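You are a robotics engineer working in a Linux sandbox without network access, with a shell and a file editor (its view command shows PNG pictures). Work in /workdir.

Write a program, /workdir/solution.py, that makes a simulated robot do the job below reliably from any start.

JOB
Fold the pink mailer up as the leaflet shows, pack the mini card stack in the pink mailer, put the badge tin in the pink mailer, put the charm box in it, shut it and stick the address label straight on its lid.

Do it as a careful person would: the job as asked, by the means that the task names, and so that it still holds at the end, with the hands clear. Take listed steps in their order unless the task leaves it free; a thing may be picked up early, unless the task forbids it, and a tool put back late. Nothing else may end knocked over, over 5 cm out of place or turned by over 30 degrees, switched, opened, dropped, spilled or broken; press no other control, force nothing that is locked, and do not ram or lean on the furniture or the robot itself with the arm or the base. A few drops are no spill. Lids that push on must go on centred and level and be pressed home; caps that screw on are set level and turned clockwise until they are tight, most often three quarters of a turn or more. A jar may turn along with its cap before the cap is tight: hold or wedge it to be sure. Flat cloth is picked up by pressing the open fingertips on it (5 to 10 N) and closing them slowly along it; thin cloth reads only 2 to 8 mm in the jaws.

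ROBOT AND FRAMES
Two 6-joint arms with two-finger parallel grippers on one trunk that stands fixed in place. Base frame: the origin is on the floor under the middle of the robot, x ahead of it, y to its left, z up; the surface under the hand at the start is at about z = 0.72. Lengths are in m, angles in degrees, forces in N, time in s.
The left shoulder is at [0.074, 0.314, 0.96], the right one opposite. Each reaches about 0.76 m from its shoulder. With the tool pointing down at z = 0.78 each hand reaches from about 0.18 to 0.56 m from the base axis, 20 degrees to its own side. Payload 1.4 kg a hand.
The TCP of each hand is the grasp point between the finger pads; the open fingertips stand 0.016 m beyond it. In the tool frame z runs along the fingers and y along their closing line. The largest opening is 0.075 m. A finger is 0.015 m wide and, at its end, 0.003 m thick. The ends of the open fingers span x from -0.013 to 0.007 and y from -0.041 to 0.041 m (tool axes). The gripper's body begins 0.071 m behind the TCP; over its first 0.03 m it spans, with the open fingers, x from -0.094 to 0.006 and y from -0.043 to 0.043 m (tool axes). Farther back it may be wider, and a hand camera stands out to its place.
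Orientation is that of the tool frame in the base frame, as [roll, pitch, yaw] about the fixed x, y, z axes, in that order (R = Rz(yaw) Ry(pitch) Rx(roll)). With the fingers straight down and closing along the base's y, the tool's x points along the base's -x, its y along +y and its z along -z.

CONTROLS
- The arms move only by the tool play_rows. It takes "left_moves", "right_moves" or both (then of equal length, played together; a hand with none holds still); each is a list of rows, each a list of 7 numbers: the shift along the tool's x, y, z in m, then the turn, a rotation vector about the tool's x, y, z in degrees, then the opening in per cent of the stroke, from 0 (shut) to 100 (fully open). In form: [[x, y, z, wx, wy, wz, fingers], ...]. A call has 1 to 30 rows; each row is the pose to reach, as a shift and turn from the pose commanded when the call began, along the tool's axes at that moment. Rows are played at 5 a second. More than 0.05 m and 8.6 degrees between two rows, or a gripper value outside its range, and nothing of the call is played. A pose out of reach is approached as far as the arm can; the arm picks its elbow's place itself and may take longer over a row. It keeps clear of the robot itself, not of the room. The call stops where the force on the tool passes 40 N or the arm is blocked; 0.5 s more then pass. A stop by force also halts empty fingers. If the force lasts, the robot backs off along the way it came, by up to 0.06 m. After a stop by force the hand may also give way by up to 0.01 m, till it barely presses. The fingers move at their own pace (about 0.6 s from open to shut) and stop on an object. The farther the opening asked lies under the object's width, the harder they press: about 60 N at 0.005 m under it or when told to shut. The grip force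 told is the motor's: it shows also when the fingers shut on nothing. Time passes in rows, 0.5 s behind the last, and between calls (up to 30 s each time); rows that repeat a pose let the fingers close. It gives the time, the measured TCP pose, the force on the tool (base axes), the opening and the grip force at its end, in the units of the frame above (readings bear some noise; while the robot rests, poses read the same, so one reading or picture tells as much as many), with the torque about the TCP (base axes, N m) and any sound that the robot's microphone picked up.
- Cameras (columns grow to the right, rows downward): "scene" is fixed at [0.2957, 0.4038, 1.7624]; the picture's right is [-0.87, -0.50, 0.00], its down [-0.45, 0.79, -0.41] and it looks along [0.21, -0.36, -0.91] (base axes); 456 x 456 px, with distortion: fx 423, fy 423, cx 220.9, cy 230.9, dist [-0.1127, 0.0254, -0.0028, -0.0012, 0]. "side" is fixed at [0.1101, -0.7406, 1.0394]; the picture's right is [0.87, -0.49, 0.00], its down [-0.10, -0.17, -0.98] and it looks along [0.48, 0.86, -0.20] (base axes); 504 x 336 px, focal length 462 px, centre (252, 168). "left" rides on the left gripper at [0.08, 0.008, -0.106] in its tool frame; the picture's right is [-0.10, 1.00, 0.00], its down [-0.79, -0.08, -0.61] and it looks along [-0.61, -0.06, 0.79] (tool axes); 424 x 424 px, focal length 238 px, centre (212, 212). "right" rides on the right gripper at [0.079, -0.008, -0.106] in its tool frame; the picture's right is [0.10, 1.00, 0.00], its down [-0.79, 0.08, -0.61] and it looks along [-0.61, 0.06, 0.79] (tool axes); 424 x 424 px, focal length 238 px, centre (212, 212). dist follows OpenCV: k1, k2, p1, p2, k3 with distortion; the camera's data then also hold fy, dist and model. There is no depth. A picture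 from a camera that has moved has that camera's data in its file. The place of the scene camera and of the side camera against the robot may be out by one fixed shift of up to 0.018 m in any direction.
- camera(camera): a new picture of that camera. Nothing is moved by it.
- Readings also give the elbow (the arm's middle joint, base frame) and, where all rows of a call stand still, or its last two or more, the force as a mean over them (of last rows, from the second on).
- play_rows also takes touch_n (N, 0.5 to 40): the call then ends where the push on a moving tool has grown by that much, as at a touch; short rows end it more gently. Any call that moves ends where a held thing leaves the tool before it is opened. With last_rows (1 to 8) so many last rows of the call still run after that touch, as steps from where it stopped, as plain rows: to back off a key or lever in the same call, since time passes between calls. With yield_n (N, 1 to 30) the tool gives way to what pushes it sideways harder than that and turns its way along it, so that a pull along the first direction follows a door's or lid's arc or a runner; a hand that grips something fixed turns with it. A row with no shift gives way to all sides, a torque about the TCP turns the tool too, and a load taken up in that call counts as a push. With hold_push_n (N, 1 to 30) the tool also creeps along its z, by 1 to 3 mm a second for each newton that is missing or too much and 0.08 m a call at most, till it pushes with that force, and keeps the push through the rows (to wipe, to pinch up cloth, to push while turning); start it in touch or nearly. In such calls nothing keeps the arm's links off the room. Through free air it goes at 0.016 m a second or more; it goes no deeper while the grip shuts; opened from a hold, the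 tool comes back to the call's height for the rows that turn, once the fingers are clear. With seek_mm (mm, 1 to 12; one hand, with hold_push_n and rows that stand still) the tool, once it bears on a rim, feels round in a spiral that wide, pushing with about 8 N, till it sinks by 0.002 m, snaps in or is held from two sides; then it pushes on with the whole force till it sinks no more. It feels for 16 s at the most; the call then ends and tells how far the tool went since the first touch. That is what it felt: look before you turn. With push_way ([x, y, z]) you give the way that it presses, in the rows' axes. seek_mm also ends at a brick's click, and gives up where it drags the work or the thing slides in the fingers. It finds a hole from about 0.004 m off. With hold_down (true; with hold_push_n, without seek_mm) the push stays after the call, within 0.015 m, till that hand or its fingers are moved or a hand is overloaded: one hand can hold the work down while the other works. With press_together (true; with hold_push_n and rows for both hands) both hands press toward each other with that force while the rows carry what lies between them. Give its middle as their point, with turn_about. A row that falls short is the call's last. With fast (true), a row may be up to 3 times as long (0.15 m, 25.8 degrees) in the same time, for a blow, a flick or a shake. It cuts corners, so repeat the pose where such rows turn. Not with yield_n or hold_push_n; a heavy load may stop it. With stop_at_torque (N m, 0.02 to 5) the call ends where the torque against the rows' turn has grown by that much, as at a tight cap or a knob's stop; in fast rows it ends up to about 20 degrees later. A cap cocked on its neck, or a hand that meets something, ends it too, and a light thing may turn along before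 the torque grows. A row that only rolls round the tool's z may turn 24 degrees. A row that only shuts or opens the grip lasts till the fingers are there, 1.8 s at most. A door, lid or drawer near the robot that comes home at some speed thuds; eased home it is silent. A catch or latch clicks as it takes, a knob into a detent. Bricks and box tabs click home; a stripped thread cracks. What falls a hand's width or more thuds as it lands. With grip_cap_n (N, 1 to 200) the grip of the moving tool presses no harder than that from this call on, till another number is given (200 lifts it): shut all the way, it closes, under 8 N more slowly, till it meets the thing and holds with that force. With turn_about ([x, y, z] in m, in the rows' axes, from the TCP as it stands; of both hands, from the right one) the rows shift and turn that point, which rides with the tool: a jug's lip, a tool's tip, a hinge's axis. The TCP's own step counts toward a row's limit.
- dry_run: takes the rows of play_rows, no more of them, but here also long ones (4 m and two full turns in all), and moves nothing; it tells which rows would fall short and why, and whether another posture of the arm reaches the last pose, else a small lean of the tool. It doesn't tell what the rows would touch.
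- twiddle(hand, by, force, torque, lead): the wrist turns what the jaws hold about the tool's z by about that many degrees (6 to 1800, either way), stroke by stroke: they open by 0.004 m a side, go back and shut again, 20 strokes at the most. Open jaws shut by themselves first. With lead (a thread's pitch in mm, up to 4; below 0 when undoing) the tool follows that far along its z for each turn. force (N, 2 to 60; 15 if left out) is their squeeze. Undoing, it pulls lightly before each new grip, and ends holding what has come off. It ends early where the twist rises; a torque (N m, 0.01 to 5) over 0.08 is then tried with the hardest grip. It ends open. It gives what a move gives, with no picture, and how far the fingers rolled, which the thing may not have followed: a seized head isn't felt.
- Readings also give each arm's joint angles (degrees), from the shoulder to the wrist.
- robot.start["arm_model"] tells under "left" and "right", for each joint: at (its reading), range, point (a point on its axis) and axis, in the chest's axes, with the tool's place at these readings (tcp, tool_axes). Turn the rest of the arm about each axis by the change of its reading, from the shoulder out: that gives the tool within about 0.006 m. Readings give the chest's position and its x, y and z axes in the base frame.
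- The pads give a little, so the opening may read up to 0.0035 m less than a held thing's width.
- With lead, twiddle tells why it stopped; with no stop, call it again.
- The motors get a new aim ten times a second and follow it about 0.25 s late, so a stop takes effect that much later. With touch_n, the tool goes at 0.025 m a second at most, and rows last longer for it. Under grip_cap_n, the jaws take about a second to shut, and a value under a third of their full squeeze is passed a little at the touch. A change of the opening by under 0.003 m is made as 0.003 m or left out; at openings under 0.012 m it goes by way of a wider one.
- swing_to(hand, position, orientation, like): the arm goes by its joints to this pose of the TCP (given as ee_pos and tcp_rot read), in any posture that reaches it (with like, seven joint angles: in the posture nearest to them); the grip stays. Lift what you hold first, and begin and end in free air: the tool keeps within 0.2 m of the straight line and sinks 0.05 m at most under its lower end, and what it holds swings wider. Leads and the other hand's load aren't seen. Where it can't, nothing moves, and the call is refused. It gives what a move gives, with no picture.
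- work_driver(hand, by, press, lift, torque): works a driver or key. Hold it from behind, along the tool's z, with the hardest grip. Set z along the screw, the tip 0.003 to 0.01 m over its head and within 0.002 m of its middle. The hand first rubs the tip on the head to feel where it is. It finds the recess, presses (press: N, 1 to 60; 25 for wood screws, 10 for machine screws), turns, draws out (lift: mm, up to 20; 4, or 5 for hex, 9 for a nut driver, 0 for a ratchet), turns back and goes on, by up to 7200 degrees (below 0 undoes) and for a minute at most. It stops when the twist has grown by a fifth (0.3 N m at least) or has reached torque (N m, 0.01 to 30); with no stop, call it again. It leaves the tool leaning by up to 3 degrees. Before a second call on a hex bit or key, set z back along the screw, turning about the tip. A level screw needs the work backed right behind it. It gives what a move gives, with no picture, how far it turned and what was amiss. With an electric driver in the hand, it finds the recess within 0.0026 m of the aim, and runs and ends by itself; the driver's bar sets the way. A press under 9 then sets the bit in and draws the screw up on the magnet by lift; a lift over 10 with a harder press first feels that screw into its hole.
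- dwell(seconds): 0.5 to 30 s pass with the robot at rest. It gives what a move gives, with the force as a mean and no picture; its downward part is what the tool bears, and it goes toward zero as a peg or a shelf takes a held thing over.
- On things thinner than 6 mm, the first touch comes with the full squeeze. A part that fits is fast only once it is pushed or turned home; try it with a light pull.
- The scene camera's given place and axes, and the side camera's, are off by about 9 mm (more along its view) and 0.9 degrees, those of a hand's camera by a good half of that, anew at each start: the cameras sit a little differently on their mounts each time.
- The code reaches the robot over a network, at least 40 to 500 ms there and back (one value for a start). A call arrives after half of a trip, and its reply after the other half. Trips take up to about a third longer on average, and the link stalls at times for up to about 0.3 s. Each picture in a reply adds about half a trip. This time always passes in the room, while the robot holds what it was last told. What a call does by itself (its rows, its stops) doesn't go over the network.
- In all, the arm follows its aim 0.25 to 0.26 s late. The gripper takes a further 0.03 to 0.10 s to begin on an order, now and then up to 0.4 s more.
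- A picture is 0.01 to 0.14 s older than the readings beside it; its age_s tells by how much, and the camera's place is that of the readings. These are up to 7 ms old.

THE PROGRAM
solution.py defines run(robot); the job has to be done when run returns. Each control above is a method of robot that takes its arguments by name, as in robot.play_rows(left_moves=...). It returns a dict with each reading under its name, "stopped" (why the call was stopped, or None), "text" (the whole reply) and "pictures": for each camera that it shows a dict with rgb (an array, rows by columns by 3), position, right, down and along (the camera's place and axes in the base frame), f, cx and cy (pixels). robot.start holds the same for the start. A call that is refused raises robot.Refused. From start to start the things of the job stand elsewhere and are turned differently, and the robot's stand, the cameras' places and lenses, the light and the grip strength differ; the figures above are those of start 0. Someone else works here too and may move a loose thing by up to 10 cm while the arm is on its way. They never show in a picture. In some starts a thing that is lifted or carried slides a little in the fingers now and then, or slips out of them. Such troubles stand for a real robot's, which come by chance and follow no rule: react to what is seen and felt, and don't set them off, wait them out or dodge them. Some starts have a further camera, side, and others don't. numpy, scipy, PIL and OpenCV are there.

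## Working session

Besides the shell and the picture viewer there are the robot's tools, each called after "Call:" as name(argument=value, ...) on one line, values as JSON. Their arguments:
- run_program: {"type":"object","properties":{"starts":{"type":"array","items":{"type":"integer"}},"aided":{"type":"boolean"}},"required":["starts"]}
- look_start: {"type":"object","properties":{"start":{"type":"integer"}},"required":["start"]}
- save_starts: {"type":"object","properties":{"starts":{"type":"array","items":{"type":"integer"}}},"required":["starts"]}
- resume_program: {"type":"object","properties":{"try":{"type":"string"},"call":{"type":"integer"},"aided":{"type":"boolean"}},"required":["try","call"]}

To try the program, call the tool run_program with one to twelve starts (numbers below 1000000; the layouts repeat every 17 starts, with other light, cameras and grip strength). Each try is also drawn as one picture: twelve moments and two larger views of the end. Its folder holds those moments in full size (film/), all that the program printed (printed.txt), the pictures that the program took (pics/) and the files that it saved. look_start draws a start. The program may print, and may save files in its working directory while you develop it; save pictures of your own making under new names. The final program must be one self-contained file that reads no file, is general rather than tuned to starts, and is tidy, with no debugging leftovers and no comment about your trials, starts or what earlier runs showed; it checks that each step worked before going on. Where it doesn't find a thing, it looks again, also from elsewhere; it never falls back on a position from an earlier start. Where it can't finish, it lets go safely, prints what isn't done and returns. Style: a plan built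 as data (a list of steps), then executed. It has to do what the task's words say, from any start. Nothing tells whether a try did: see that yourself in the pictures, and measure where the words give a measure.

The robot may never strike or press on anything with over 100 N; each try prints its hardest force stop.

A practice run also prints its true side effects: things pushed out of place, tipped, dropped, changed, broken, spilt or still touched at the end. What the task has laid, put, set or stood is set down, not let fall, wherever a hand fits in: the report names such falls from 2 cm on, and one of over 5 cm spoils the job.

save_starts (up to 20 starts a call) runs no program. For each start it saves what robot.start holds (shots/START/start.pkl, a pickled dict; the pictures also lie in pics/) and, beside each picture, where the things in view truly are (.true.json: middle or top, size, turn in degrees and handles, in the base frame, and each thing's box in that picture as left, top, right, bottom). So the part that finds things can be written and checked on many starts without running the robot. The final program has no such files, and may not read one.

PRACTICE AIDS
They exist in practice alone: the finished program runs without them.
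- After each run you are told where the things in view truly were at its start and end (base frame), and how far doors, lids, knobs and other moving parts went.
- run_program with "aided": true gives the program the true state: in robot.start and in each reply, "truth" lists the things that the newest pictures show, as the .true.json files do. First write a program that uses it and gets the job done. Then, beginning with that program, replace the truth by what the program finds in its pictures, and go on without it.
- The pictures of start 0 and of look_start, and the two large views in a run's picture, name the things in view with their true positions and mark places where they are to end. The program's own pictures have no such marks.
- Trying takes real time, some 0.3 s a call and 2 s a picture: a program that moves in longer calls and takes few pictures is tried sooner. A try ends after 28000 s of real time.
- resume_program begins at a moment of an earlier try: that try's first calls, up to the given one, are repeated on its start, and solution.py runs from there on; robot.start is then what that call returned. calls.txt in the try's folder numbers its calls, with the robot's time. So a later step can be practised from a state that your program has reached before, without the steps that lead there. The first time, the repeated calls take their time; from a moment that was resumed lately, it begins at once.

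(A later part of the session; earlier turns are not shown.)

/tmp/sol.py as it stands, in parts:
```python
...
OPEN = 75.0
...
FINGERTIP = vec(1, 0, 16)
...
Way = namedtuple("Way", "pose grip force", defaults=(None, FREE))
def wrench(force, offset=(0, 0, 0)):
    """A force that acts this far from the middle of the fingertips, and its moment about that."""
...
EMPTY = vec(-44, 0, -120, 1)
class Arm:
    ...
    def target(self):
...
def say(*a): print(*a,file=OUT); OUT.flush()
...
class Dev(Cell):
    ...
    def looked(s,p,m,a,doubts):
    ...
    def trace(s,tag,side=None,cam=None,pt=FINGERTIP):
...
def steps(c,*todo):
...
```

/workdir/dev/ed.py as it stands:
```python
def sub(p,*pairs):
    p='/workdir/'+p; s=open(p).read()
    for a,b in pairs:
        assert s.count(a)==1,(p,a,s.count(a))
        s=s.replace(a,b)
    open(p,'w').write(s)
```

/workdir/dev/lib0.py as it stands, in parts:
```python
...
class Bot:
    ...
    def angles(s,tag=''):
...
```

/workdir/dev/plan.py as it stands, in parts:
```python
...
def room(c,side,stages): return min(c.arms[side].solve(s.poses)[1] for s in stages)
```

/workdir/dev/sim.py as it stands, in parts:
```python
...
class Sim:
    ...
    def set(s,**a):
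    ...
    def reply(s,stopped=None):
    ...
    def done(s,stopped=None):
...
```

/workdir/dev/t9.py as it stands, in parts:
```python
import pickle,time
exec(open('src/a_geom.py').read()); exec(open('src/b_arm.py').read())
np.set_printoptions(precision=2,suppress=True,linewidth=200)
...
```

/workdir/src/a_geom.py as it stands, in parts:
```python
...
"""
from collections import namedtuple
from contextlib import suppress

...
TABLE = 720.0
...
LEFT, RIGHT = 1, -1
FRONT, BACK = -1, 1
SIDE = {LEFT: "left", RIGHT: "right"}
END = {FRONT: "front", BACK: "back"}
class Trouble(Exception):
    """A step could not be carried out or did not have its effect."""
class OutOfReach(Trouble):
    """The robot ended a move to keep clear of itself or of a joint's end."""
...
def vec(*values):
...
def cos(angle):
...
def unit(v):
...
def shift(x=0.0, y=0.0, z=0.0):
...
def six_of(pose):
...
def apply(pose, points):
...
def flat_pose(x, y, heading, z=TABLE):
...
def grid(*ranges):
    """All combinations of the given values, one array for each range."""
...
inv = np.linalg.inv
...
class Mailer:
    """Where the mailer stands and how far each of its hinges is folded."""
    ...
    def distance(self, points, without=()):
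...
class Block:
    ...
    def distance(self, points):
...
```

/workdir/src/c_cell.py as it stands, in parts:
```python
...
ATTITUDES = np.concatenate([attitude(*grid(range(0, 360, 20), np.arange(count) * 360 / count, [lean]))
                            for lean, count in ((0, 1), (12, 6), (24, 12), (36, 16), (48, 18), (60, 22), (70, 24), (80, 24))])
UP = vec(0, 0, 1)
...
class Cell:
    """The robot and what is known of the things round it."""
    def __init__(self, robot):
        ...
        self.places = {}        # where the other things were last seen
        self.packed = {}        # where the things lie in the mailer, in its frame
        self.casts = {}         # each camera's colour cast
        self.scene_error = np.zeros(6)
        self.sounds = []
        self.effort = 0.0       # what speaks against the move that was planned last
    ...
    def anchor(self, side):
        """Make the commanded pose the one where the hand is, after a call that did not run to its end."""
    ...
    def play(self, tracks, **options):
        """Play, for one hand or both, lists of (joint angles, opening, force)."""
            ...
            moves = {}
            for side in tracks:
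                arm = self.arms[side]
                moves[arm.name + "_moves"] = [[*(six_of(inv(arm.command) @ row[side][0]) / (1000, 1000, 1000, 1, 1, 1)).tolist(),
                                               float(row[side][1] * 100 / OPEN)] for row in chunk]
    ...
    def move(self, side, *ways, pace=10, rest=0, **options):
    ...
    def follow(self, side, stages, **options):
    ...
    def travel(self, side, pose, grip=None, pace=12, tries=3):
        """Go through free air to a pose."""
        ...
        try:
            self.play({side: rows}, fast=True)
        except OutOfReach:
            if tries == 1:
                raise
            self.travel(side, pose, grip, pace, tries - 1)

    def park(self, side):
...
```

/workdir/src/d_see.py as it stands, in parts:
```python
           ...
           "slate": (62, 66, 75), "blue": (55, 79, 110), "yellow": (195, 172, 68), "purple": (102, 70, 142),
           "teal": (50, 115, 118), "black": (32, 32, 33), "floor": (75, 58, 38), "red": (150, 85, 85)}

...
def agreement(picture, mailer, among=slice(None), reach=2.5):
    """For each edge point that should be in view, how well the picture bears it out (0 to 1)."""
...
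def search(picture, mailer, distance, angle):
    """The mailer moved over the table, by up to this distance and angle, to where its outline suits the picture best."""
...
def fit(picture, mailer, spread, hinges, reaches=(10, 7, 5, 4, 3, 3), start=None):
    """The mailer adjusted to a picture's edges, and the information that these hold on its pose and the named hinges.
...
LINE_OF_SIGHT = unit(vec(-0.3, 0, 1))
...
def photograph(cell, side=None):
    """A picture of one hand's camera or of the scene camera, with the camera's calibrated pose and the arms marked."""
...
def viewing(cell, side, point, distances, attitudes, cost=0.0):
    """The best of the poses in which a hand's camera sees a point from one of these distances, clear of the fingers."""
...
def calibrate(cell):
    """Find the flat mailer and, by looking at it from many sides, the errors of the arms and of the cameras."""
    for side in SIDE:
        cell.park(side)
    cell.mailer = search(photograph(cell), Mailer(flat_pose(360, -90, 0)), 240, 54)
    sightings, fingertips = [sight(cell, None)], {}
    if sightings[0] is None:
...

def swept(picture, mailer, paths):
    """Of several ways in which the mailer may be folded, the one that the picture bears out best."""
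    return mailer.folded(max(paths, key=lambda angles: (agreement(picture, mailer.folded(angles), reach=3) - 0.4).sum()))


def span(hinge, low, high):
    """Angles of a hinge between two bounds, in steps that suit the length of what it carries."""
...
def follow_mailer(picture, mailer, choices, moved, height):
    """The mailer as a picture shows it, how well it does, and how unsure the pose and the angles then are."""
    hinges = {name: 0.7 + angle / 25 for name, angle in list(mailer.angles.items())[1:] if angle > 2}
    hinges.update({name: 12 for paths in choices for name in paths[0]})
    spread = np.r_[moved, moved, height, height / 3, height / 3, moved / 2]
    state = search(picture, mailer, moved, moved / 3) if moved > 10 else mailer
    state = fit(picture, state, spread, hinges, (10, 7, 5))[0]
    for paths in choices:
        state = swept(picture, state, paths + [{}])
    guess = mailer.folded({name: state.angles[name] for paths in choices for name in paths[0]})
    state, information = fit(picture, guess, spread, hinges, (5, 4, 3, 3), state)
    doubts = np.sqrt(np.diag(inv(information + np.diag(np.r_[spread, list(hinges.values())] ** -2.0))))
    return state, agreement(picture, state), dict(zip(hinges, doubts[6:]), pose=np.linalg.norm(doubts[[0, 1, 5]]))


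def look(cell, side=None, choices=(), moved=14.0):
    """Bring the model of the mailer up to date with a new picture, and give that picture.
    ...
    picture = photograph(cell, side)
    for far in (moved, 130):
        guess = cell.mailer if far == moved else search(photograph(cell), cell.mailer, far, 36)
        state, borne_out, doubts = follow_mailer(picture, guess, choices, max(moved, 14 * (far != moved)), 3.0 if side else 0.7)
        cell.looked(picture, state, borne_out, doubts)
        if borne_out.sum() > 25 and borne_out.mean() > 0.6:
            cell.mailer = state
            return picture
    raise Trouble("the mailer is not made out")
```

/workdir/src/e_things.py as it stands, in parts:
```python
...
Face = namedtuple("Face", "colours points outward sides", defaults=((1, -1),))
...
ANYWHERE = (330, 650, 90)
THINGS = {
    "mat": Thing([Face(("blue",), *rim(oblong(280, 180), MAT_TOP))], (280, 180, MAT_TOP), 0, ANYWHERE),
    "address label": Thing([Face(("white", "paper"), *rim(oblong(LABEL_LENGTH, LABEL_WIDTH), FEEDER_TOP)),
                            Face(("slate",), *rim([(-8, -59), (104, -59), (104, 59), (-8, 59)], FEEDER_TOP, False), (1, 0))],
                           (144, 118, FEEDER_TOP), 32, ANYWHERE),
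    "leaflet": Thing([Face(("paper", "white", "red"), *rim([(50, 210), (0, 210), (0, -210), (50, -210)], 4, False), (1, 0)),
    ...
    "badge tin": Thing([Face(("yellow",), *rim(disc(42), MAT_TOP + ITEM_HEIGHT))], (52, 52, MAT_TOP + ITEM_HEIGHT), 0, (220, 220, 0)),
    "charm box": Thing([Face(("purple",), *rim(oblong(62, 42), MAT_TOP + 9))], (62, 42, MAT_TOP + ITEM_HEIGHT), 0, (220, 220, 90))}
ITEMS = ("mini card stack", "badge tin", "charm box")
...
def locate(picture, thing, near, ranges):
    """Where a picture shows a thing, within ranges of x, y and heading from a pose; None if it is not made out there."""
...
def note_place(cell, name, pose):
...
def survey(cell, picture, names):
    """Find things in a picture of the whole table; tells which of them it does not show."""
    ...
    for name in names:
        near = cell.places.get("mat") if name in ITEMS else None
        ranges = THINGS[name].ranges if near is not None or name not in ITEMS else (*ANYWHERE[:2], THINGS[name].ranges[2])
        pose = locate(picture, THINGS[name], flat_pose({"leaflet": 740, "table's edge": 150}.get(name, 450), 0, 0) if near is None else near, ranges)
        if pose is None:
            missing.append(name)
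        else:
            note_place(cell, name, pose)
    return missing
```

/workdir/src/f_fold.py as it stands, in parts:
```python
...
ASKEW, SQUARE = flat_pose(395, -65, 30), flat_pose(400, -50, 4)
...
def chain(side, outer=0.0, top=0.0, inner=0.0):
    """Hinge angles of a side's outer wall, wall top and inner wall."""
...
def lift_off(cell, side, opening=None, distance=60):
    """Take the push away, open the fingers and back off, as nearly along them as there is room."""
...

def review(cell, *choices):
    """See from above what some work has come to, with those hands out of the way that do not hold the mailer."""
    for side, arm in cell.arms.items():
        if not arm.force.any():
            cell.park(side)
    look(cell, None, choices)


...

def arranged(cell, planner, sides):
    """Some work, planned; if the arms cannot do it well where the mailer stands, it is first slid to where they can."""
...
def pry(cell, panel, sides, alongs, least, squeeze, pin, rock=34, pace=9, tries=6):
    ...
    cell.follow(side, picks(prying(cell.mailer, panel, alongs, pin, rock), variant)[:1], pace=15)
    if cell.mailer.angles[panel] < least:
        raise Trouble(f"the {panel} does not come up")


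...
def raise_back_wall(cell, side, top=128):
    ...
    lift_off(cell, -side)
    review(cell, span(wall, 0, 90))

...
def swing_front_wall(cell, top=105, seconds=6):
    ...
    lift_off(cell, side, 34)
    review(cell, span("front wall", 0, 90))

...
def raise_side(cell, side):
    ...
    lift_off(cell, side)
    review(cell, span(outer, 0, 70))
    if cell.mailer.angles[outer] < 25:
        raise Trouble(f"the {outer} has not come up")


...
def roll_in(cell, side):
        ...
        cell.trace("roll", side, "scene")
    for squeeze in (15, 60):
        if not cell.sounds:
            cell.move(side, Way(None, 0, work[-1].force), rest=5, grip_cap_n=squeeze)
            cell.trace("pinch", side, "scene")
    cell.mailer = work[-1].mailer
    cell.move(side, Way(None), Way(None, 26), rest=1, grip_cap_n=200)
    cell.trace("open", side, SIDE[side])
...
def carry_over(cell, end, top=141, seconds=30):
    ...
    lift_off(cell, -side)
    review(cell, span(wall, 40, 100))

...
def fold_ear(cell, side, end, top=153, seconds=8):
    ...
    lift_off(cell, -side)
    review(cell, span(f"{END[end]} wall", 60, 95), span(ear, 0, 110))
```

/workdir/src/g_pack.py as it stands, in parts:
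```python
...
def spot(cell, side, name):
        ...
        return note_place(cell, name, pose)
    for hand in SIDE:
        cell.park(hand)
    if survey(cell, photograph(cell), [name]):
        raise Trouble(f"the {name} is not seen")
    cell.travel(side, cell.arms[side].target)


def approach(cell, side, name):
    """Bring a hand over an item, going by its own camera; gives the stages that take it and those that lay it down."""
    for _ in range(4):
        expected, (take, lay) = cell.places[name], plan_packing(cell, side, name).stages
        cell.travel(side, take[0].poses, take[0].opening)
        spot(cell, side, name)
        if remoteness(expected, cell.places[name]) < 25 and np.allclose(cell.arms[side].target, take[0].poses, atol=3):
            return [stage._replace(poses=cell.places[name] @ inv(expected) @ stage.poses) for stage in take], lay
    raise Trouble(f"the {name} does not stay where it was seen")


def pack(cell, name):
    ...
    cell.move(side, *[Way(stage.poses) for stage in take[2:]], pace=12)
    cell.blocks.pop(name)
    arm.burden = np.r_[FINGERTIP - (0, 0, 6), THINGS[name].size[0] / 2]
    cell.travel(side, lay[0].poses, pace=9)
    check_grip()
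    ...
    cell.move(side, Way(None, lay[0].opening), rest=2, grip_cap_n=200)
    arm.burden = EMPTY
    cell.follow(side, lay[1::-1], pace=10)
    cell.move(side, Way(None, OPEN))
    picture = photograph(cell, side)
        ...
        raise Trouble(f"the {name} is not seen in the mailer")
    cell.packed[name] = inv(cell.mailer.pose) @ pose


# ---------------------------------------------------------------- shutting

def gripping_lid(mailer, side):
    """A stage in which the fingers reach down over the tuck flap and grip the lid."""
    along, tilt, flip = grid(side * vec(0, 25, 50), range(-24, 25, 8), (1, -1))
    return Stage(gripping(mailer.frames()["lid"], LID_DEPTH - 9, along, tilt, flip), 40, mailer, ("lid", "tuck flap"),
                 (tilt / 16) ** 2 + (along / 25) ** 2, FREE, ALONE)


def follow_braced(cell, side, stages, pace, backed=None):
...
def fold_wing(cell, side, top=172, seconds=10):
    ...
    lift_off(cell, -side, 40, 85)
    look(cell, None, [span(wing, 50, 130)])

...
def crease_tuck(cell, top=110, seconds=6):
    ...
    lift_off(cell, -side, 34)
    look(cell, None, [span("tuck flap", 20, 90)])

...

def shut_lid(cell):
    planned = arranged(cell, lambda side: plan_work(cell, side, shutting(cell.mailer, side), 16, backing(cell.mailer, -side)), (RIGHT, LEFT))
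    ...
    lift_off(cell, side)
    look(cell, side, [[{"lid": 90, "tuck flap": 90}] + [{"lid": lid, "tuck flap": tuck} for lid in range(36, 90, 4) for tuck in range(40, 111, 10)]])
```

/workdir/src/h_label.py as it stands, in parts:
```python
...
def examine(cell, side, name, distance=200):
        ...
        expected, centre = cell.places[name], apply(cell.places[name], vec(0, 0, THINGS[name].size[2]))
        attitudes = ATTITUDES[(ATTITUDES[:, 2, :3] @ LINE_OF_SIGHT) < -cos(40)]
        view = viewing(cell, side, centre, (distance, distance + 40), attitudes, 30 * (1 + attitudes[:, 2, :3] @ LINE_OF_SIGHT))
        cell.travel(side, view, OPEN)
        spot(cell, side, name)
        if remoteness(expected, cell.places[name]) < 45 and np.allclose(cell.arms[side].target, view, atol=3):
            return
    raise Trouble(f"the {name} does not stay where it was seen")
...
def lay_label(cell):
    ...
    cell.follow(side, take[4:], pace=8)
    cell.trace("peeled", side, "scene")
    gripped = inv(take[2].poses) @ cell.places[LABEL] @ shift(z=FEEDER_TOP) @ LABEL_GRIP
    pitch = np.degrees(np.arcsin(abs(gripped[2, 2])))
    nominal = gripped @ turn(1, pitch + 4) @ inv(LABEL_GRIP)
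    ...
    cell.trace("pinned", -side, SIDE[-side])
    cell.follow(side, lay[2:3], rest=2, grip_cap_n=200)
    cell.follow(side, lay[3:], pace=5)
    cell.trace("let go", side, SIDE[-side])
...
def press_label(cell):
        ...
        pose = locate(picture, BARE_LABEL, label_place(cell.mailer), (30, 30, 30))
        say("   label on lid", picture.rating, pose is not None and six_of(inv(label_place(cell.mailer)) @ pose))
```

```bash
cd /workdir; cp -r src dev/src_052; sed -n 1,14p src/a_geom.py; cd dev; python3 - <<'E'
from ed import sub
sub('src/c_cell.py',
('''                for side in tracks:
                    self.anchor(side)
''','''                for side in SIDE if reply["stopped"] else tracks:
                    self.anchor(side)
'''),
('''            self.play({side: rows}, fast=True)
        except OutOfReach:
''','''            self.play({side: rows}, fast=True)
            if np.linalg.norm((arm.reading - arm.command)[:3, 3]) > 35:
                self.anchor(side)
                raise OutOfReach(f"the {arm.name} hand has not arrived")
        except OutOfReach:
'''),
('''        self.packed = {}        # where the things lie in the mailer, in its frame
''','''        self.packed = {}        # where the things lie in the mailer, in its frame
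        self.carried = None     # the hand that carries a thing, and the stages in which it took it
        self.locked = set()     # the sides whose walls have clicked home
'''))
sub('src/d_see.py',
('''"red": (150, 85, 85)}''','''"red": (150, 85, 85),
           "lilac": (200, 170, 215)}'''),
('''def swept(picture, mailer, paths):
    """Of several ways in which the mailer may be folded, the one that the picture bears out best."""
    return mailer.folded(max(paths, key=lambda angles: (agreement(picture, mailer.folded(angles), reach=3) - 0.4).sum()))
''','''def support(picture, mailer):
    return (agreement(picture, mailer, reach=3) - 0.4).sum()


def swept(picture, mailer, paths):
    """Of several ways in which the mailer may be folded, the one that the picture bears out best; a great change needs good grounds."""
    def merit(angles):
        change = max((abs(angle - mailer.angles[name]) for name, angle in angles.items()), default=0)
        return support(picture, mailer.folded(angles)) - min(change / 4, 4)

    return mailer.folded(max([{}] + paths, key=merit))
'''),
('''    hinges.update({name: 12 for paths in choices for name in paths[0]})
    spread = np.r_[moved, moved, height, height / 3, height / 3, moved / 2]
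    state = search(picture, mailer, moved, moved / 3) if moved > 10 else mailer
    state = fit(picture, state, spread, hinges, (10, 7, 5))[0]
    for paths in choices:
        state = swept(picture, state, paths + [{}])
    guess = mailer.folded({name: state.angles[name] for paths in choices for name in paths[0]})
    state, information = fit(picture, guess, spread, hinges, (5, 4, 3, 3), state)
    doubts = np.sqrt(np.diag(inv(information + np.diag(np.r_[spread, list(hinges.values())] ** -2.0))))
    return state, agreement(picture, state), dict(zip(hinges, doubts[6:]), pose=np.linalg.norm(doubts[[0, 1, 5]]))
''','''    hinges.update({name: 6 for paths in choices for name in paths[0]})

    def fitted(far):
        spread = np.r_[far, far, height, height / 3, height / 3, far / 2]
        state = fit(picture, search(picture, mailer, far, far / 3) if far > 10 else mailer, spread, hinges, (10, 7, 5))[0]
        for paths in choices:
            state = swept(picture, state, paths)
        guess = mailer.folded({name: state.angles[name] for paths in choices for name in paths[0]})
        state, information = fit(picture, guess, spread, hinges, (5, 4, 3, 3), state)
        doubts = np.sqrt(np.diag(inv(information + np.diag(np.r_[spread, list(hinges.values())] ** -2.0))))
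        return state, agreement(picture, state), dict(zip(hinges, doubts[6:]), pose=np.linalg.norm(doubts[[0, 1, 5]]))

    near, far = fitted(3.0), fitted(moved)
    return far if support(picture, far[0]) > support(picture, near[0]) + 5 else near


def take_in(cell, picture, guess, choices, moved, height):
    """Bring the model of the mailer up to date with a picture, if that bears it out; tells whether it does."""
    state, borne_out, doubts = follow_mailer(picture, guess, choices, moved, height)
    cell.looked(picture, state, borne_out, doubts)
    if borne_out.sum() > 0.52 * len(borne_out) + 5:
        cell.mailer = state
    return cell.mailer is state
'''),
('''    for far in (moved, 130):
        guess = cell.mailer if far == moved else search(photograph(cell), cell.mailer, far, 36)
        state, borne_out, doubts = follow_mailer(picture, guess, choices, max(moved, 14 * (far != moved)), 3.0 if side else 0.7)
        cell.looked(picture, state, borne_out, doubts)
        if borne_out.sum() > 25 and borne_out.mean() > 0.6:
            cell.mailer = state
            return picture
    raise Trouble("the mailer is not made out")
''','''    if not take_in(cell, picture, cell.mailer, choices, moved, 3.0 if side else 0.7):
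        scene = photograph(cell) if side else picture
        if not any(take_in(cell, scene, guess, choices, 14.0, 0.7) for guess in (cell.mailer, search(scene, cell.mailer, 130, 36))):
            raise Trouble("the mailer is not made out")
        if side:
            take_in(cell, picture, cell.mailer, choices, 8.0, 3.0)
    return picture


def overlooking(cell, side, point, distances, toward=(0, 0, -1)):
    """A pose from which a hand's camera looks at a point, as nearly in this direction as there is room."""
    sights = ATTITUDES[:, :3, :3] @ LINE_OF_SIGHT @ unit(vec(*toward))
    return viewing(cell, side, point, distances, ATTITUDES[sights > cos(45)], 60 * (1 - sights[sights > cos(45)]))


def overviews(cell):
    """Pictures of the table: first the scene camera's, then those of the hands' cameras from several places."""
    for side in SIDE:
        cell.park(side)
    yield photograph(cell)
    for side in SIDE:
        for y in (400, 200, 0):
            cell.travel(side, overlooking(cell, side, vec(430, side * y, TABLE), (320, 280), (0.3, 0, -1)), OPEN)
            yield photograph(cell, side)
        cell.park(side)
'''),
('''    for side in SIDE:
        cell.park(side)
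    cell.mailer = search(photograph(cell), Mailer(flat_pose(360, -90, 0)), 240, 54)
''','''    for side, arm in cell.arms.items():
        arm.errors, cell.scene_error = np.zeros(18), np.zeros(6)
        cell.park(side)
    cell.mailer = search(photograph(cell), Mailer(flat_pose(360, -90, 0)), 240, 54)
'''))
sub('src/e_things.py',
('Face(("purple",),','Face(("purple", "lilac"),'),
('''        near = cell.places.get("mat") if name in ITEMS else None
        ranges = THINGS[name].ranges if near is not None or name not in ITEMS else (*ANYWHERE[:2], THINGS[name].ranges[2])
        pose = locate(picture, THINGS[name], flat_pose({"leaflet": 740, "table's edge": 150}.get(name, 450), 0, 0) if near is None else near, ranges)
        if pose is None:
            missing.append(name)
        else:
            note_place(cell, name, pose)
    return missing
''','''        thing, middle = THINGS[name], flat_pose({"leaflet": 740, "table's edge": 150}.get(name, 450), 0, 0)
        areas = [(middle, thing.ranges)]
        if name in ITEMS:
            areas = [(cell.places.get("mat", middle), thing.ranges), (middle @ shift(y=150), (250, 420, thing.ranges[2]))]
        pose = next((pose for area in areas for pose in [locate(picture, thing, *area)] if pose is not None), None)
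        if pose is None:
            missing.append(name)
        else:
            note_place(cell, name, pose)
    return missing


def seek(cell, names):
    """Find things on the table, from as many places as it takes."""
    for picture in overviews(cell):
        names = survey(cell, picture, names)
        if not names:
            return
    raise Trouble(f"the {names[0]} is not seen")


def find_everything(cell):
    seek(cell, list(THINGS))
    calibrate(cell)
    seek(cell, list(THINGS))
'''))
sub('src/f_fold.py',
('''def review(cell, *choices):
    """See from above what some work has come to, with those hands out of the way that do not hold the mailer."""
    for side, arm in cell.arms.items():
        if not arm.force.any():
            cell.park(side)
    look(cell, None, choices)
''','''def review(cell, side, *choices):
    """See from above, with a hand's camera, what some work has come to; the other hand makes room unless it holds the mailer."""
    if not cell.arms[-side].force.any():
        cell.park(-side)
    try:
        cell.travel(side, overlooking(cell, side, apply(cell.mailer.pose, vec(0, 0, 50)), (230, 270, 310), cell.mailer.pose[:3, :3] @ vec(0.25, 0, -1)))
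    except Trouble:
        cell.park(side)
        side = None
    look(cell, side, choices)
'''),
('review(cell, span(wall, 0, 90))','review(cell, side, span(wall, 0, 90))'),
('review(cell, span("front wall", 0, 90))','review(cell, side, span("front wall", 0, 90))'),
('''    review(cell, span(outer, 0, 70))
    if cell.mailer.angles[outer] < 25:
        raise Trouble(f"the {outer} has not come up")
''','''    review(cell, side, span(outer, 0, 70))
'''),
('review(cell, span(wall, 40, 100))','review(cell, side, span(wall, 40, 100))'),
('review(cell, span(f"{END[end]} wall", 60, 95), span(ear, 0, 110))','review(cell, side, span(f"{END[end]} wall", 60, 95), span(ear, 0, 110))'),
('''    if cell.mailer.angles[panel] < least:
        raise Trouble(f"the {panel} does not come up")
''',''),
('''    for squeeze in (15, 60):
        if not cell.sounds:
            cell.move(side, Way(None, 0, work[-1].force), rest=5, grip_cap_n=squeeze)
            cell.trace("pinch", side, "scene")
    cell.mailer = work[-1].mailer
''','''    for squeeze, down in ((12, 2), (12, 12), (12, 22), (60, 22)):
        if not cell.sounds:
            cell.move(side, Way(None, 0, wrench(-down * UP)), rest=5, grip_cap_n=squeeze)
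            cell.trace("pinch", side, "scene")
    if cell.sounds:
        cell.locked.add(side)
    cell.mailer = cell.mailer.folded(chain(side, 90, 90, 90) if cell.sounds else chain(side, 50, 30, 72))
'''),
('''    if not cell.sounds:
        raise Trouble(f"the {SIDE[side]} wall has not clicked home")
''','''    review(cell, side, *walls_in_doubt(side) * (side not in cell.locked))


def walls_in_doubt(side):
    outer, top, inner = chain(side)
    return [[chain(side, 90, 90, 90)] + [chain(side, *angles) for angles in zip(*grid(range(0, 71, 5), (0, 30), (0, 35, 72)))],
            span(outer, 0, 90), span(inner, 0, 100)]
'''),
('''def arranged(cell''','''def bring_to(cell, station):
    cell.station = station
    slide(cell, good_places(cell, station)[0])


def arranged(cell'''))
sub('src/g_pack.py',
('''    for hand in SIDE:
        cell.park(hand)
    if survey(cell, photograph(cell), [name]):
        raise Trouble(f"the {name} is not seen")
    cell.travel(side, cell.arms[side].target)
''','''    seek(cell, [name])
'''),
('''    for _ in range(4):
        expected, (take, lay) = cell.places[name], plan_packing(cell, side, name).stages
        cell.travel(side, take[0].poses, take[0].opening)
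        spot(cell, side, name)
        if remoteness(expected, cell.places[name]) < 25 and np.allclose(cell.arms[side].target, take[0].poses, atol=3):
            return''','''    for _ in range(4):
        expected, (take, lay) = cell.places[name], plan_packing(cell, side, name).stages
        cell.travel(side, take[0].poses, take[0].opening)
        spot(cell, side, name)
        if remoteness(expected, cell.places[name]) < 25:
            if not np.allclose(cell.arms[side].target, take[0].poses, atol=3):
                cell.travel(side, take[0].poses, take[0].opening)
            return'''),
('''    cell.blocks.pop(name)
''','''    cell.blocks.pop(name)
    cell.carried = side, take
'''),
('''    arm.burden = EMPTY
    cell.follow(side, lay[1::-1], pace=10)
''','''    arm.burden, cell.carried = EMPTY, None
    cell.follow(side, lay[1::-1], pace=10)
'''),
('''    cell.packed[name] = inv(cell.mailer.pose) @ pose
''','''    cell.packed[name] = inv(cell.mailer.pose) @ pose


def find_item(cell, name):
    """Find an item after a mishap: it may lie in the mailer already."""
    pose = locate(photograph(cell), THINGS[name], cell.mailer.pose @ pile(cell), (40, 70, THINGS[name].ranges[2]))
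    if pose is not None and in_mailer(cell, pose[:3, 3]):
        cell.packed[name] = inv(cell.mailer.pose) @ pose
        cell.blocks.pop(name, None)
    else:
        seek(cell, [name])
'''),
('    look(cell, None, [span(wing, 50, 130)])','    review(cell, side, span(wing, 0, 120))'),
('    look(cell, None, [span("tuck flap", 20, 90)])','    review(cell, side, span("lid", -20, 20), span("tuck flap", 0, 90))'),
('''    look(cell, side, [[{"lid": 90, "tuck flap": 90}] + [{"lid": lid, "tuck flap": tuck} for lid in range(36, 90, 4) for tuck in range(40, 111, 10)]])
''','''    review(cell, side, LID_IN_DOUBT)
'''),
('''def shut_lid(cell):''','''LID_IN_DOUBT = [{"lid": 90, "tuck flap": 90}] + [{"lid": lid, "tuck flap": tuck} for lid in range(-8, 90, 4) for tuck in range(40, 111, 20)]


def shut_lid(cell):'''))
sub('src/h_label.py',
('''        attitudes = ATTITUDES[(ATTITUDES[:, 2, :3] @ LINE_OF_SIGHT) < -cos(40)]
        view = viewing(cell, side, centre, (distance, distance + 40), attitudes, 30 * (1 + attitudes[:, 2, :3] @ LINE_OF_SIGHT))
        cell.travel(side, view, OPEN)
        spot(cell, side, name)
        if remoteness(expected, cell.places[name]) < 45 and np.allclose(cell.arms[side].target, view, atol=3):
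''','''        cell.travel(side, overlooking(cell, side, centre, (distance, distance + 40)), OPEN)
        spot(cell, side, name)
        if remoteness(expected, cell.places[name]) < 45:
'''),
('''    cell.trace("peeled", side, "scene")
''','''    cell.trace("peeled", side, "scene")
    cell.carried = side, [take[0], take[1], take[3], take[4]]
'''),
('''    cell.follow(side, lay[2:3], rest=2, grip_cap_n=200)
''','''    cell.carried = None
    cell.follow(side, lay[2:3], rest=2, grip_cap_n=200)
'''),
('''        say("   label on lid", picture.rating, pose is not None and six_of(inv(label_place(cell.mailer)) @ pose))
''','''        say("   label on lid", picture.rating, pose is not None and six_of(inv(label_place(cell.mailer)) @ pose))
        if pose is None:
            raise Trouble("the label is not seen on the lid")
'''))
sub('src/a_geom.py',('from collections import namedtuple\n','from collections import Counter, namedtuple\n'))
E
cat > /workdir/src/k_plan.py <<'E'
# ---------------------------------------------------------------- the plan

Step = namedtuple("Step", "name action arguments done doubts needs", defaults=((), None, (), ()))
ATTEMPTS = 4


def folded(hinge, least):
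    return lambda cell: cell.mailer.angles[hinge] >= least


def folding(name, action, arguments, hinge, least, needs=()):
    """A step that is done when a hinge is folded far enough."""
    return Step(name, action, arguments, folded(hinge, least), [span(hinge, 0, least + 30)], needs)


def make_plan():
    """The job as a list of steps. After a mishap the steps that one `needs` are checked again, and repeated where they have come undone."""
    loosen_wing = folding("loosen the left wing", pry, ("left lid wing", (LEFT, RIGHT), (-58,), 17, 7, 13), "left lid wing", 14)
    raise_back = folding("raise the back wall", raise_back_wall, (LEFT,), "back wall", 40, [loosen_wing])
    raise_front = folding("raise the front wall", swing_front_wall, (100, 4), "front wall", 38)
    ears = {side: [folding(f"fold the {SIDE[side]} {END[end]} ear in", fold_ear, (side, end), f"{SIDE[side]} {END[end]} ear", 72) for end in END]
            for side in SIDE}
    plan = [Step("find everything", find_everything),
            Step("slide the blank into reach", bring_to, (ASKEW,)),
            folding("loosen the front wall", pry, ("front wall", (RIGHT, LEFT), (-50, -25, 25, 50), 17, 13, 20, 35), "front wall", 14),
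            loosen_wing,
            raise_back,
            folding("crease the back wall", carry_over, (BACK,), "back wall", 72, [raise_back]),
            raise_front,
            folding("crease the front wall", carry_over, (FRONT,), "front wall", 74, [raise_front]),
            *ears[RIGHT],
            Step("turn the mailer square", bring_to, (SQUARE,)),
            *ears[LEFT]]
    for side, name in SIDE.items():
        rise = [folding(f"raise the {name} outer wall", raise_side, (side,), f"{name} outer wall", 25, ears[side]),
                Step(f"straighten the back wall for the {name} side", straighten_back, (side,), lambda cell: bool(cell.locked) or None)]
        plan += rise + [Step(f"roll the {name} inner wall in", roll_in, (side,), lambda cell, side=side: side in cell.locked, walls_in_doubt(side), rise)]
    plan += [Step(f"pack the {name}", pack, (name,), lambda cell, name=name: name in cell.packed) for name in ITEMS]
    plan += [folding(f"fold the {name} wing in", fold_wing, (side,), f"{name} lid wing", 85) for side, name in SIDE.items()]
    crease = folding("crease the tuck flap", crease_tuck, (), "tuck flap", 40)
    return plan + [crease,
                   Step("shut the lid", shut_lid, (), folded("lid", 82), [LID_IN_DOUBT], [crease]),
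                   Step("lay the label on the lid", lay_label),
                   Step("press the label on", press_label)]


def put_back(cell):
    """Set a thing that a hand still carries down where it took it."""
    side, (above, taken, *lifted) = cell.carried
    cell.carried = None
    cell.travel(side, lifted[-1].poses, pace=8)
    cell.move(side, *[Way(stage.poses) for stage in lifted[-2::-1] + [taken]], pace=5)
    cell.move(side, Way(None, above.opening), rest=2, grip_cap_n=200)
    cell.follow(side, [above])


def let_go(cell):
    """Free both hands without dropping anything, and take them out of the way."""
    carrier = cell.carried and cell.carried[0]
    for side, arm in sorted(cell.arms.items(), key=lambda pair: -pair[1].target[2, 3]):
        if side != carrier and cell.mailer and cell.mailer.distance(apply(arm.pose, FINGERTIP)) < 30 or arm.target[2, 3] < TABLE + 60:
            with suppress(Trouble):
                lift_off(cell, side, side != carrier and arm.width > 1 and min(arm.width + 22, OPEN), 70)
    if carrier:
        with suppress(Trouble):
            put_back(cell)
    for side in (*SIDE, *SIDE):
        cell.arms[side].burden = EMPTY
        with suppress(Trouble):
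            cell.park(side)


def take_stock(cell, step):
    """After a mishap, see how things stand."""
    if step.action is find_everything:
        return
    doubts = [paths for each in (*step.needs, step) for paths in each.doubts]
    with suppress(Trouble):
        look(cell, None, step.doubts, 30.0)
    with suppress(Trouble):
        review(cell, LEFT if cell.mailer.pose[1, 3] > 0 else RIGHT, *doubts)
    if step.action is pack:
        with suppress(Trouble):
            for side in SIDE:
                cell.park(side)
            find_item(cell, *step.arguments)


def perform(cell, step):
    if step.done and step.done(cell):
        return
    step.action(cell, *step.arguments)
    if step.done and step.done(cell) is not None and not step.done(cell):
        raise Trouble("it has not come out as it should")


def execute(cell, plan):
    """Work through a plan; gives the steps that could not be done."""
    todo, mishaps = list(plan), Counter()
    while todo:
        step = todo[0]
        try:
            perform(cell, step)
            todo.pop(0)
        except (Trouble, cell.robot.Refused) as trouble:
            print(f"Trouble as I tried to {step.name}: {trouble}")
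            mishaps[step.name] += 1
            let_go(cell)
            if mishaps[step.name] == ATTEMPTS:
                break
            take_stock(cell, step)
            todo[:0] = step.needs
    return todo


def run(robot):
    cell = Cell(robot)
    undone = execute(cell, make_plan())
    let_go(cell)
    print("Not done: " + ", ".join(dict.fromkeys(step.name for step in undone)) if undone else "The mailer is packed, shut and labelled.")
E
cat /workdir/dev/loc2.py | head -40
```

```text
"""Fold the pink mailer, pack it, shut it and label it.

Lengths are in millimetres, angles in degrees, forces in newtons; poses are 4 x 4 matrices.
The mailer's own frame has x toward the lid, y to the left and z up from the table.
"""
from collections import namedtuple
from contextlib import suppress

import cv2
import numpy as np
from scipy.ndimage import map_coordinates
from scipy.optimize import least_squares
from scipy.spatial.transform import Rotation

"""python3 dev/loc2.py START file... [k=v]: run src on the mock; film -> v/a.png"""
import sys,os; sys.path.insert(0,os.path.dirname(__file__))
from sim import *
from mk2 import source
def program(start,*files):
    os.makedirs('/tmp/l_start%s'%start,exist_ok=True); os.chdir('/tmp/l_start%s'%start)
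    G={'__name__':'sol'}; open('sol.py','w').write(source(files)); exec(compile(source(files),'/tmp/l_start%s/sol.py'%start,'exec'),G); G['say']=print; return G
def report(s): print('near',s.near,'hits',sorted(set((a[0]+a.split('_',1)[1],b) for a,b in s.hits if not(a.split('_')[1][0]=='f' and a[-1]=='0' and b.replace('_',' ') in list(PAN)+['table']))))
if __name__=='__main__':
    kw={a.split('=')[0]:eval(a.split('=',1)[1]) for a in sys.argv if '=' in a}; film=kw.pop('film',1); eye=kw.pop('eye',None); win=kw.pop('win',None); over=kw.pop('G',{}); log=kw.pop('log',None)
    s=Sim(int(sys.argv[1])%17,**kw); G=program(sys.argv[1],*[a for a in sys.argv[2:] if '=' not in a]); G.update(over); s.filming=film; s.log=log
    if eye: s.eye=eye
    try: G['run'](s)
    finally:
        report(s)
        if s.film: s.sheet(HERE+'/../v/a.png',s.film[int(win[0]/film):int(win[1]/film)] if win else None)
```

```bash
cd /workdir; wc src/*.py; cat src/k_plan.py
```

```text
   205    937   7233 src/a_geom.py
   157   1212   8935 src/b_arm.py
   278   1791  15219 src/c_cell.py
   401   2812  22859 src/d_see.py
   107    696   5549 src/e_things.py
   706   4617  36305 src/f_fold.py
   239   1568  12791 src/g_pack.py
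   110    662   5652 src/h_label.py
   120    640   5585 src/k_plan.py
   159    714  10596 src/x_dev.py
    24    101   1477 src/y1.py
     3     11    227 src/y2.py
    39    128   2664 src/y3.py
     8     20    340 src/y4.py
  2556  15909 135432 total
# ---------------------------------------------------------------- the plan

Step = namedtuple("Step", "name action arguments done doubts needs", defaults=((), None, (), ()))
ATTEMPTS = 4


def folded(hinge, least):
    return lambda cell: cell.mailer.angles[hinge] >= least


def folding(name, action, arguments, hinge, least, needs=()):
    """A step that is done when a hinge is folded far enough."""
    return Step(name, action, arguments, folded(hinge, least), [span(hinge, 0, least + 30)], needs)


def make_plan():
    """The job as a list of steps. After a mishap the steps that one `needs` are checked again, and repeated where they have come undone."""
    loosen_wing = folding("loosen the left wing", pry, ("left lid wing", (LEFT, RIGHT), (-58,), 17, 7, 13), "left lid wing", 14)
    raise_back = folding("raise the back wall", raise_back_wall, (LEFT,), "back wall", 40, [loosen_wing])
    raise_front = folding("raise the front wall", swing_front_wall, (100, 4), "front wall", 38)
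    ears = {side: [folding(f"fold the {SIDE[side]} {END[end]} ear in", fold_ear, (side, end), f"{SIDE[side]} {END[end]} ear", 72) for end in END]
            for side in SIDE}
    plan = [Step("find everything", find_everything),
            Step("slide the blank into reach", bring_to, (ASKEW,)),
            folding("loosen the front wall", pry, ("front wall", (RIGHT, LEFT), (-50, -25, 25, 50), 17, 13, 20, 35), "front wall", 14),
            loosen_wing,
            raise_back,
            folding("crease the back wall", carry_over, (BACK,), "back wall", 72, [raise_back]),
            raise_front,
            folding("crease the front wall", carry_over, (FRONT,), "front wall", 74, [raise_front]),
            *ears[RIGHT],
            Step("turn the mailer square", bring_to, (SQUARE,)),
            *ears[LEFT]]
    for side, name in SIDE.items():
        rise = [folding(f"raise the {name} outer wall", raise_side, (side,), f"{name} outer wall", 25, ears[side]),
                Step(f"straighten the back wall for the {name} side", straighten_back, (side,), lambda cell: bool(cell.locked) or None)]
        plan += rise + [Step(f"roll the {name} inner wall in", roll_in, (side,), lambda cell, side=side: side in cell.locked, walls_in_doubt(side), rise)]
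    plan += [Step(f"pack the {name}", pack, (name,), lambda cell, name=name: name in cell.packed) for name in ITEMS]
    plan += [folding(f"fold the {name} wing in", fold_wing, (side,), f"{name} lid wing", 85) for side, name in SIDE.items()]
    crease = folding("crease the tuck flap", crease_tuck, (), "tuck flap", 40)
    return plan + [crease,
                   Step("shut the lid", shut_lid, (), folded("lid", 82), [LID_IN_DOUBT], [crease]),
                   Step("lay the label on the lid", lay_label),
                   Step("press the label on", press_label)]


def put_back(cell):
    """Set a thing that a hand still carries down where it took it."""
    side, (above, taken, *lifted) = cell.carried
    cell.carried = None
    cell.travel(side, lifted[-1].poses, pace=8)
    cell.move(side, *[Way(stage.poses) for stage in lifted[-2::-1] + [taken]], pace=5)
    cell.move(side, Way(None, above.opening), rest=2, grip_cap_n=200)
    cell.follow(side, [above])


def let_go(cell):
    """Free both hands without dropping anything, and take them out of the way."""
    carrier = cell.carried and cell.carried[0]
    for side, arm in sorted(cell.arms.items(), key=lambda pair: -pair[1].target[2, 3]):
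        if side != carrier and cell.mailer and cell.mailer.distance(apply(arm.pose, FINGERTIP)) < 30 or arm.target[2, 3] < TABLE + 60:
            with suppress(Trouble):
                lift_off(cell, side, side != carrier and arm.width > 1 and min(arm.width + 22, OPEN), 70)
    if carrier:
        with suppress(Trouble):
            put_back(cell)
    for side in (*SIDE, *SIDE):
        cell.arms[side].burden = EMPTY
        with suppress(Trouble):
            cell.park(side)


def take_stock(cell, step):
    """After a mishap, see how things stand."""
    if step.action is find_everything:
        return
    doubts = [paths for each in (*step.needs, step) for paths in each.doubts]
    with suppress(Trouble):
        look(cell, None, step.doubts, 30.0)
    with suppress(Trouble):
        review(cell, LEFT if cell.mailer.pose[1, 3] > 0 else RIGHT, *doubts)
    if step.action is pack:
        with suppress(Trouble):
            for side in SIDE:
                cell.park(side)
            find_item(cell, *step.arguments)


def perform(cell, step):
    if step.done and step.done(cell):
        return
    step.action(cell, *step.arguments)
    if step.done and step.done(cell) is not None and not step.done(cell):
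        raise Trouble("it has not come out as it should")


def execute(cell, plan):
    """Work through a plan; gives the steps that could not be done."""
    todo, mishaps = list(plan), Counter()
    while todo:
        step = todo[0]
        try:
            perform(cell, step)
            todo.pop(0)
        except (Trouble, cell.robot.Refused) as trouble:
            print(f"Trouble as I tried to {step.name}: {trouble}")
            mishaps[step.name] += 1
            let_go(cell)
            if mishaps[step.name] == ATTEMPTS:
                break
            take_stock(cell, step)
            todo[:0] = step.needs
    return todo


def run(robot):
    cell = Cell(robot)
    undone = execute(cell, make_plan())
    let_go(cell)
    print("Not done: " + ", ".join(dict.fromkeys(step.name for step in undone)) if undone else "The mailer is packed, shut and labelled.")
```

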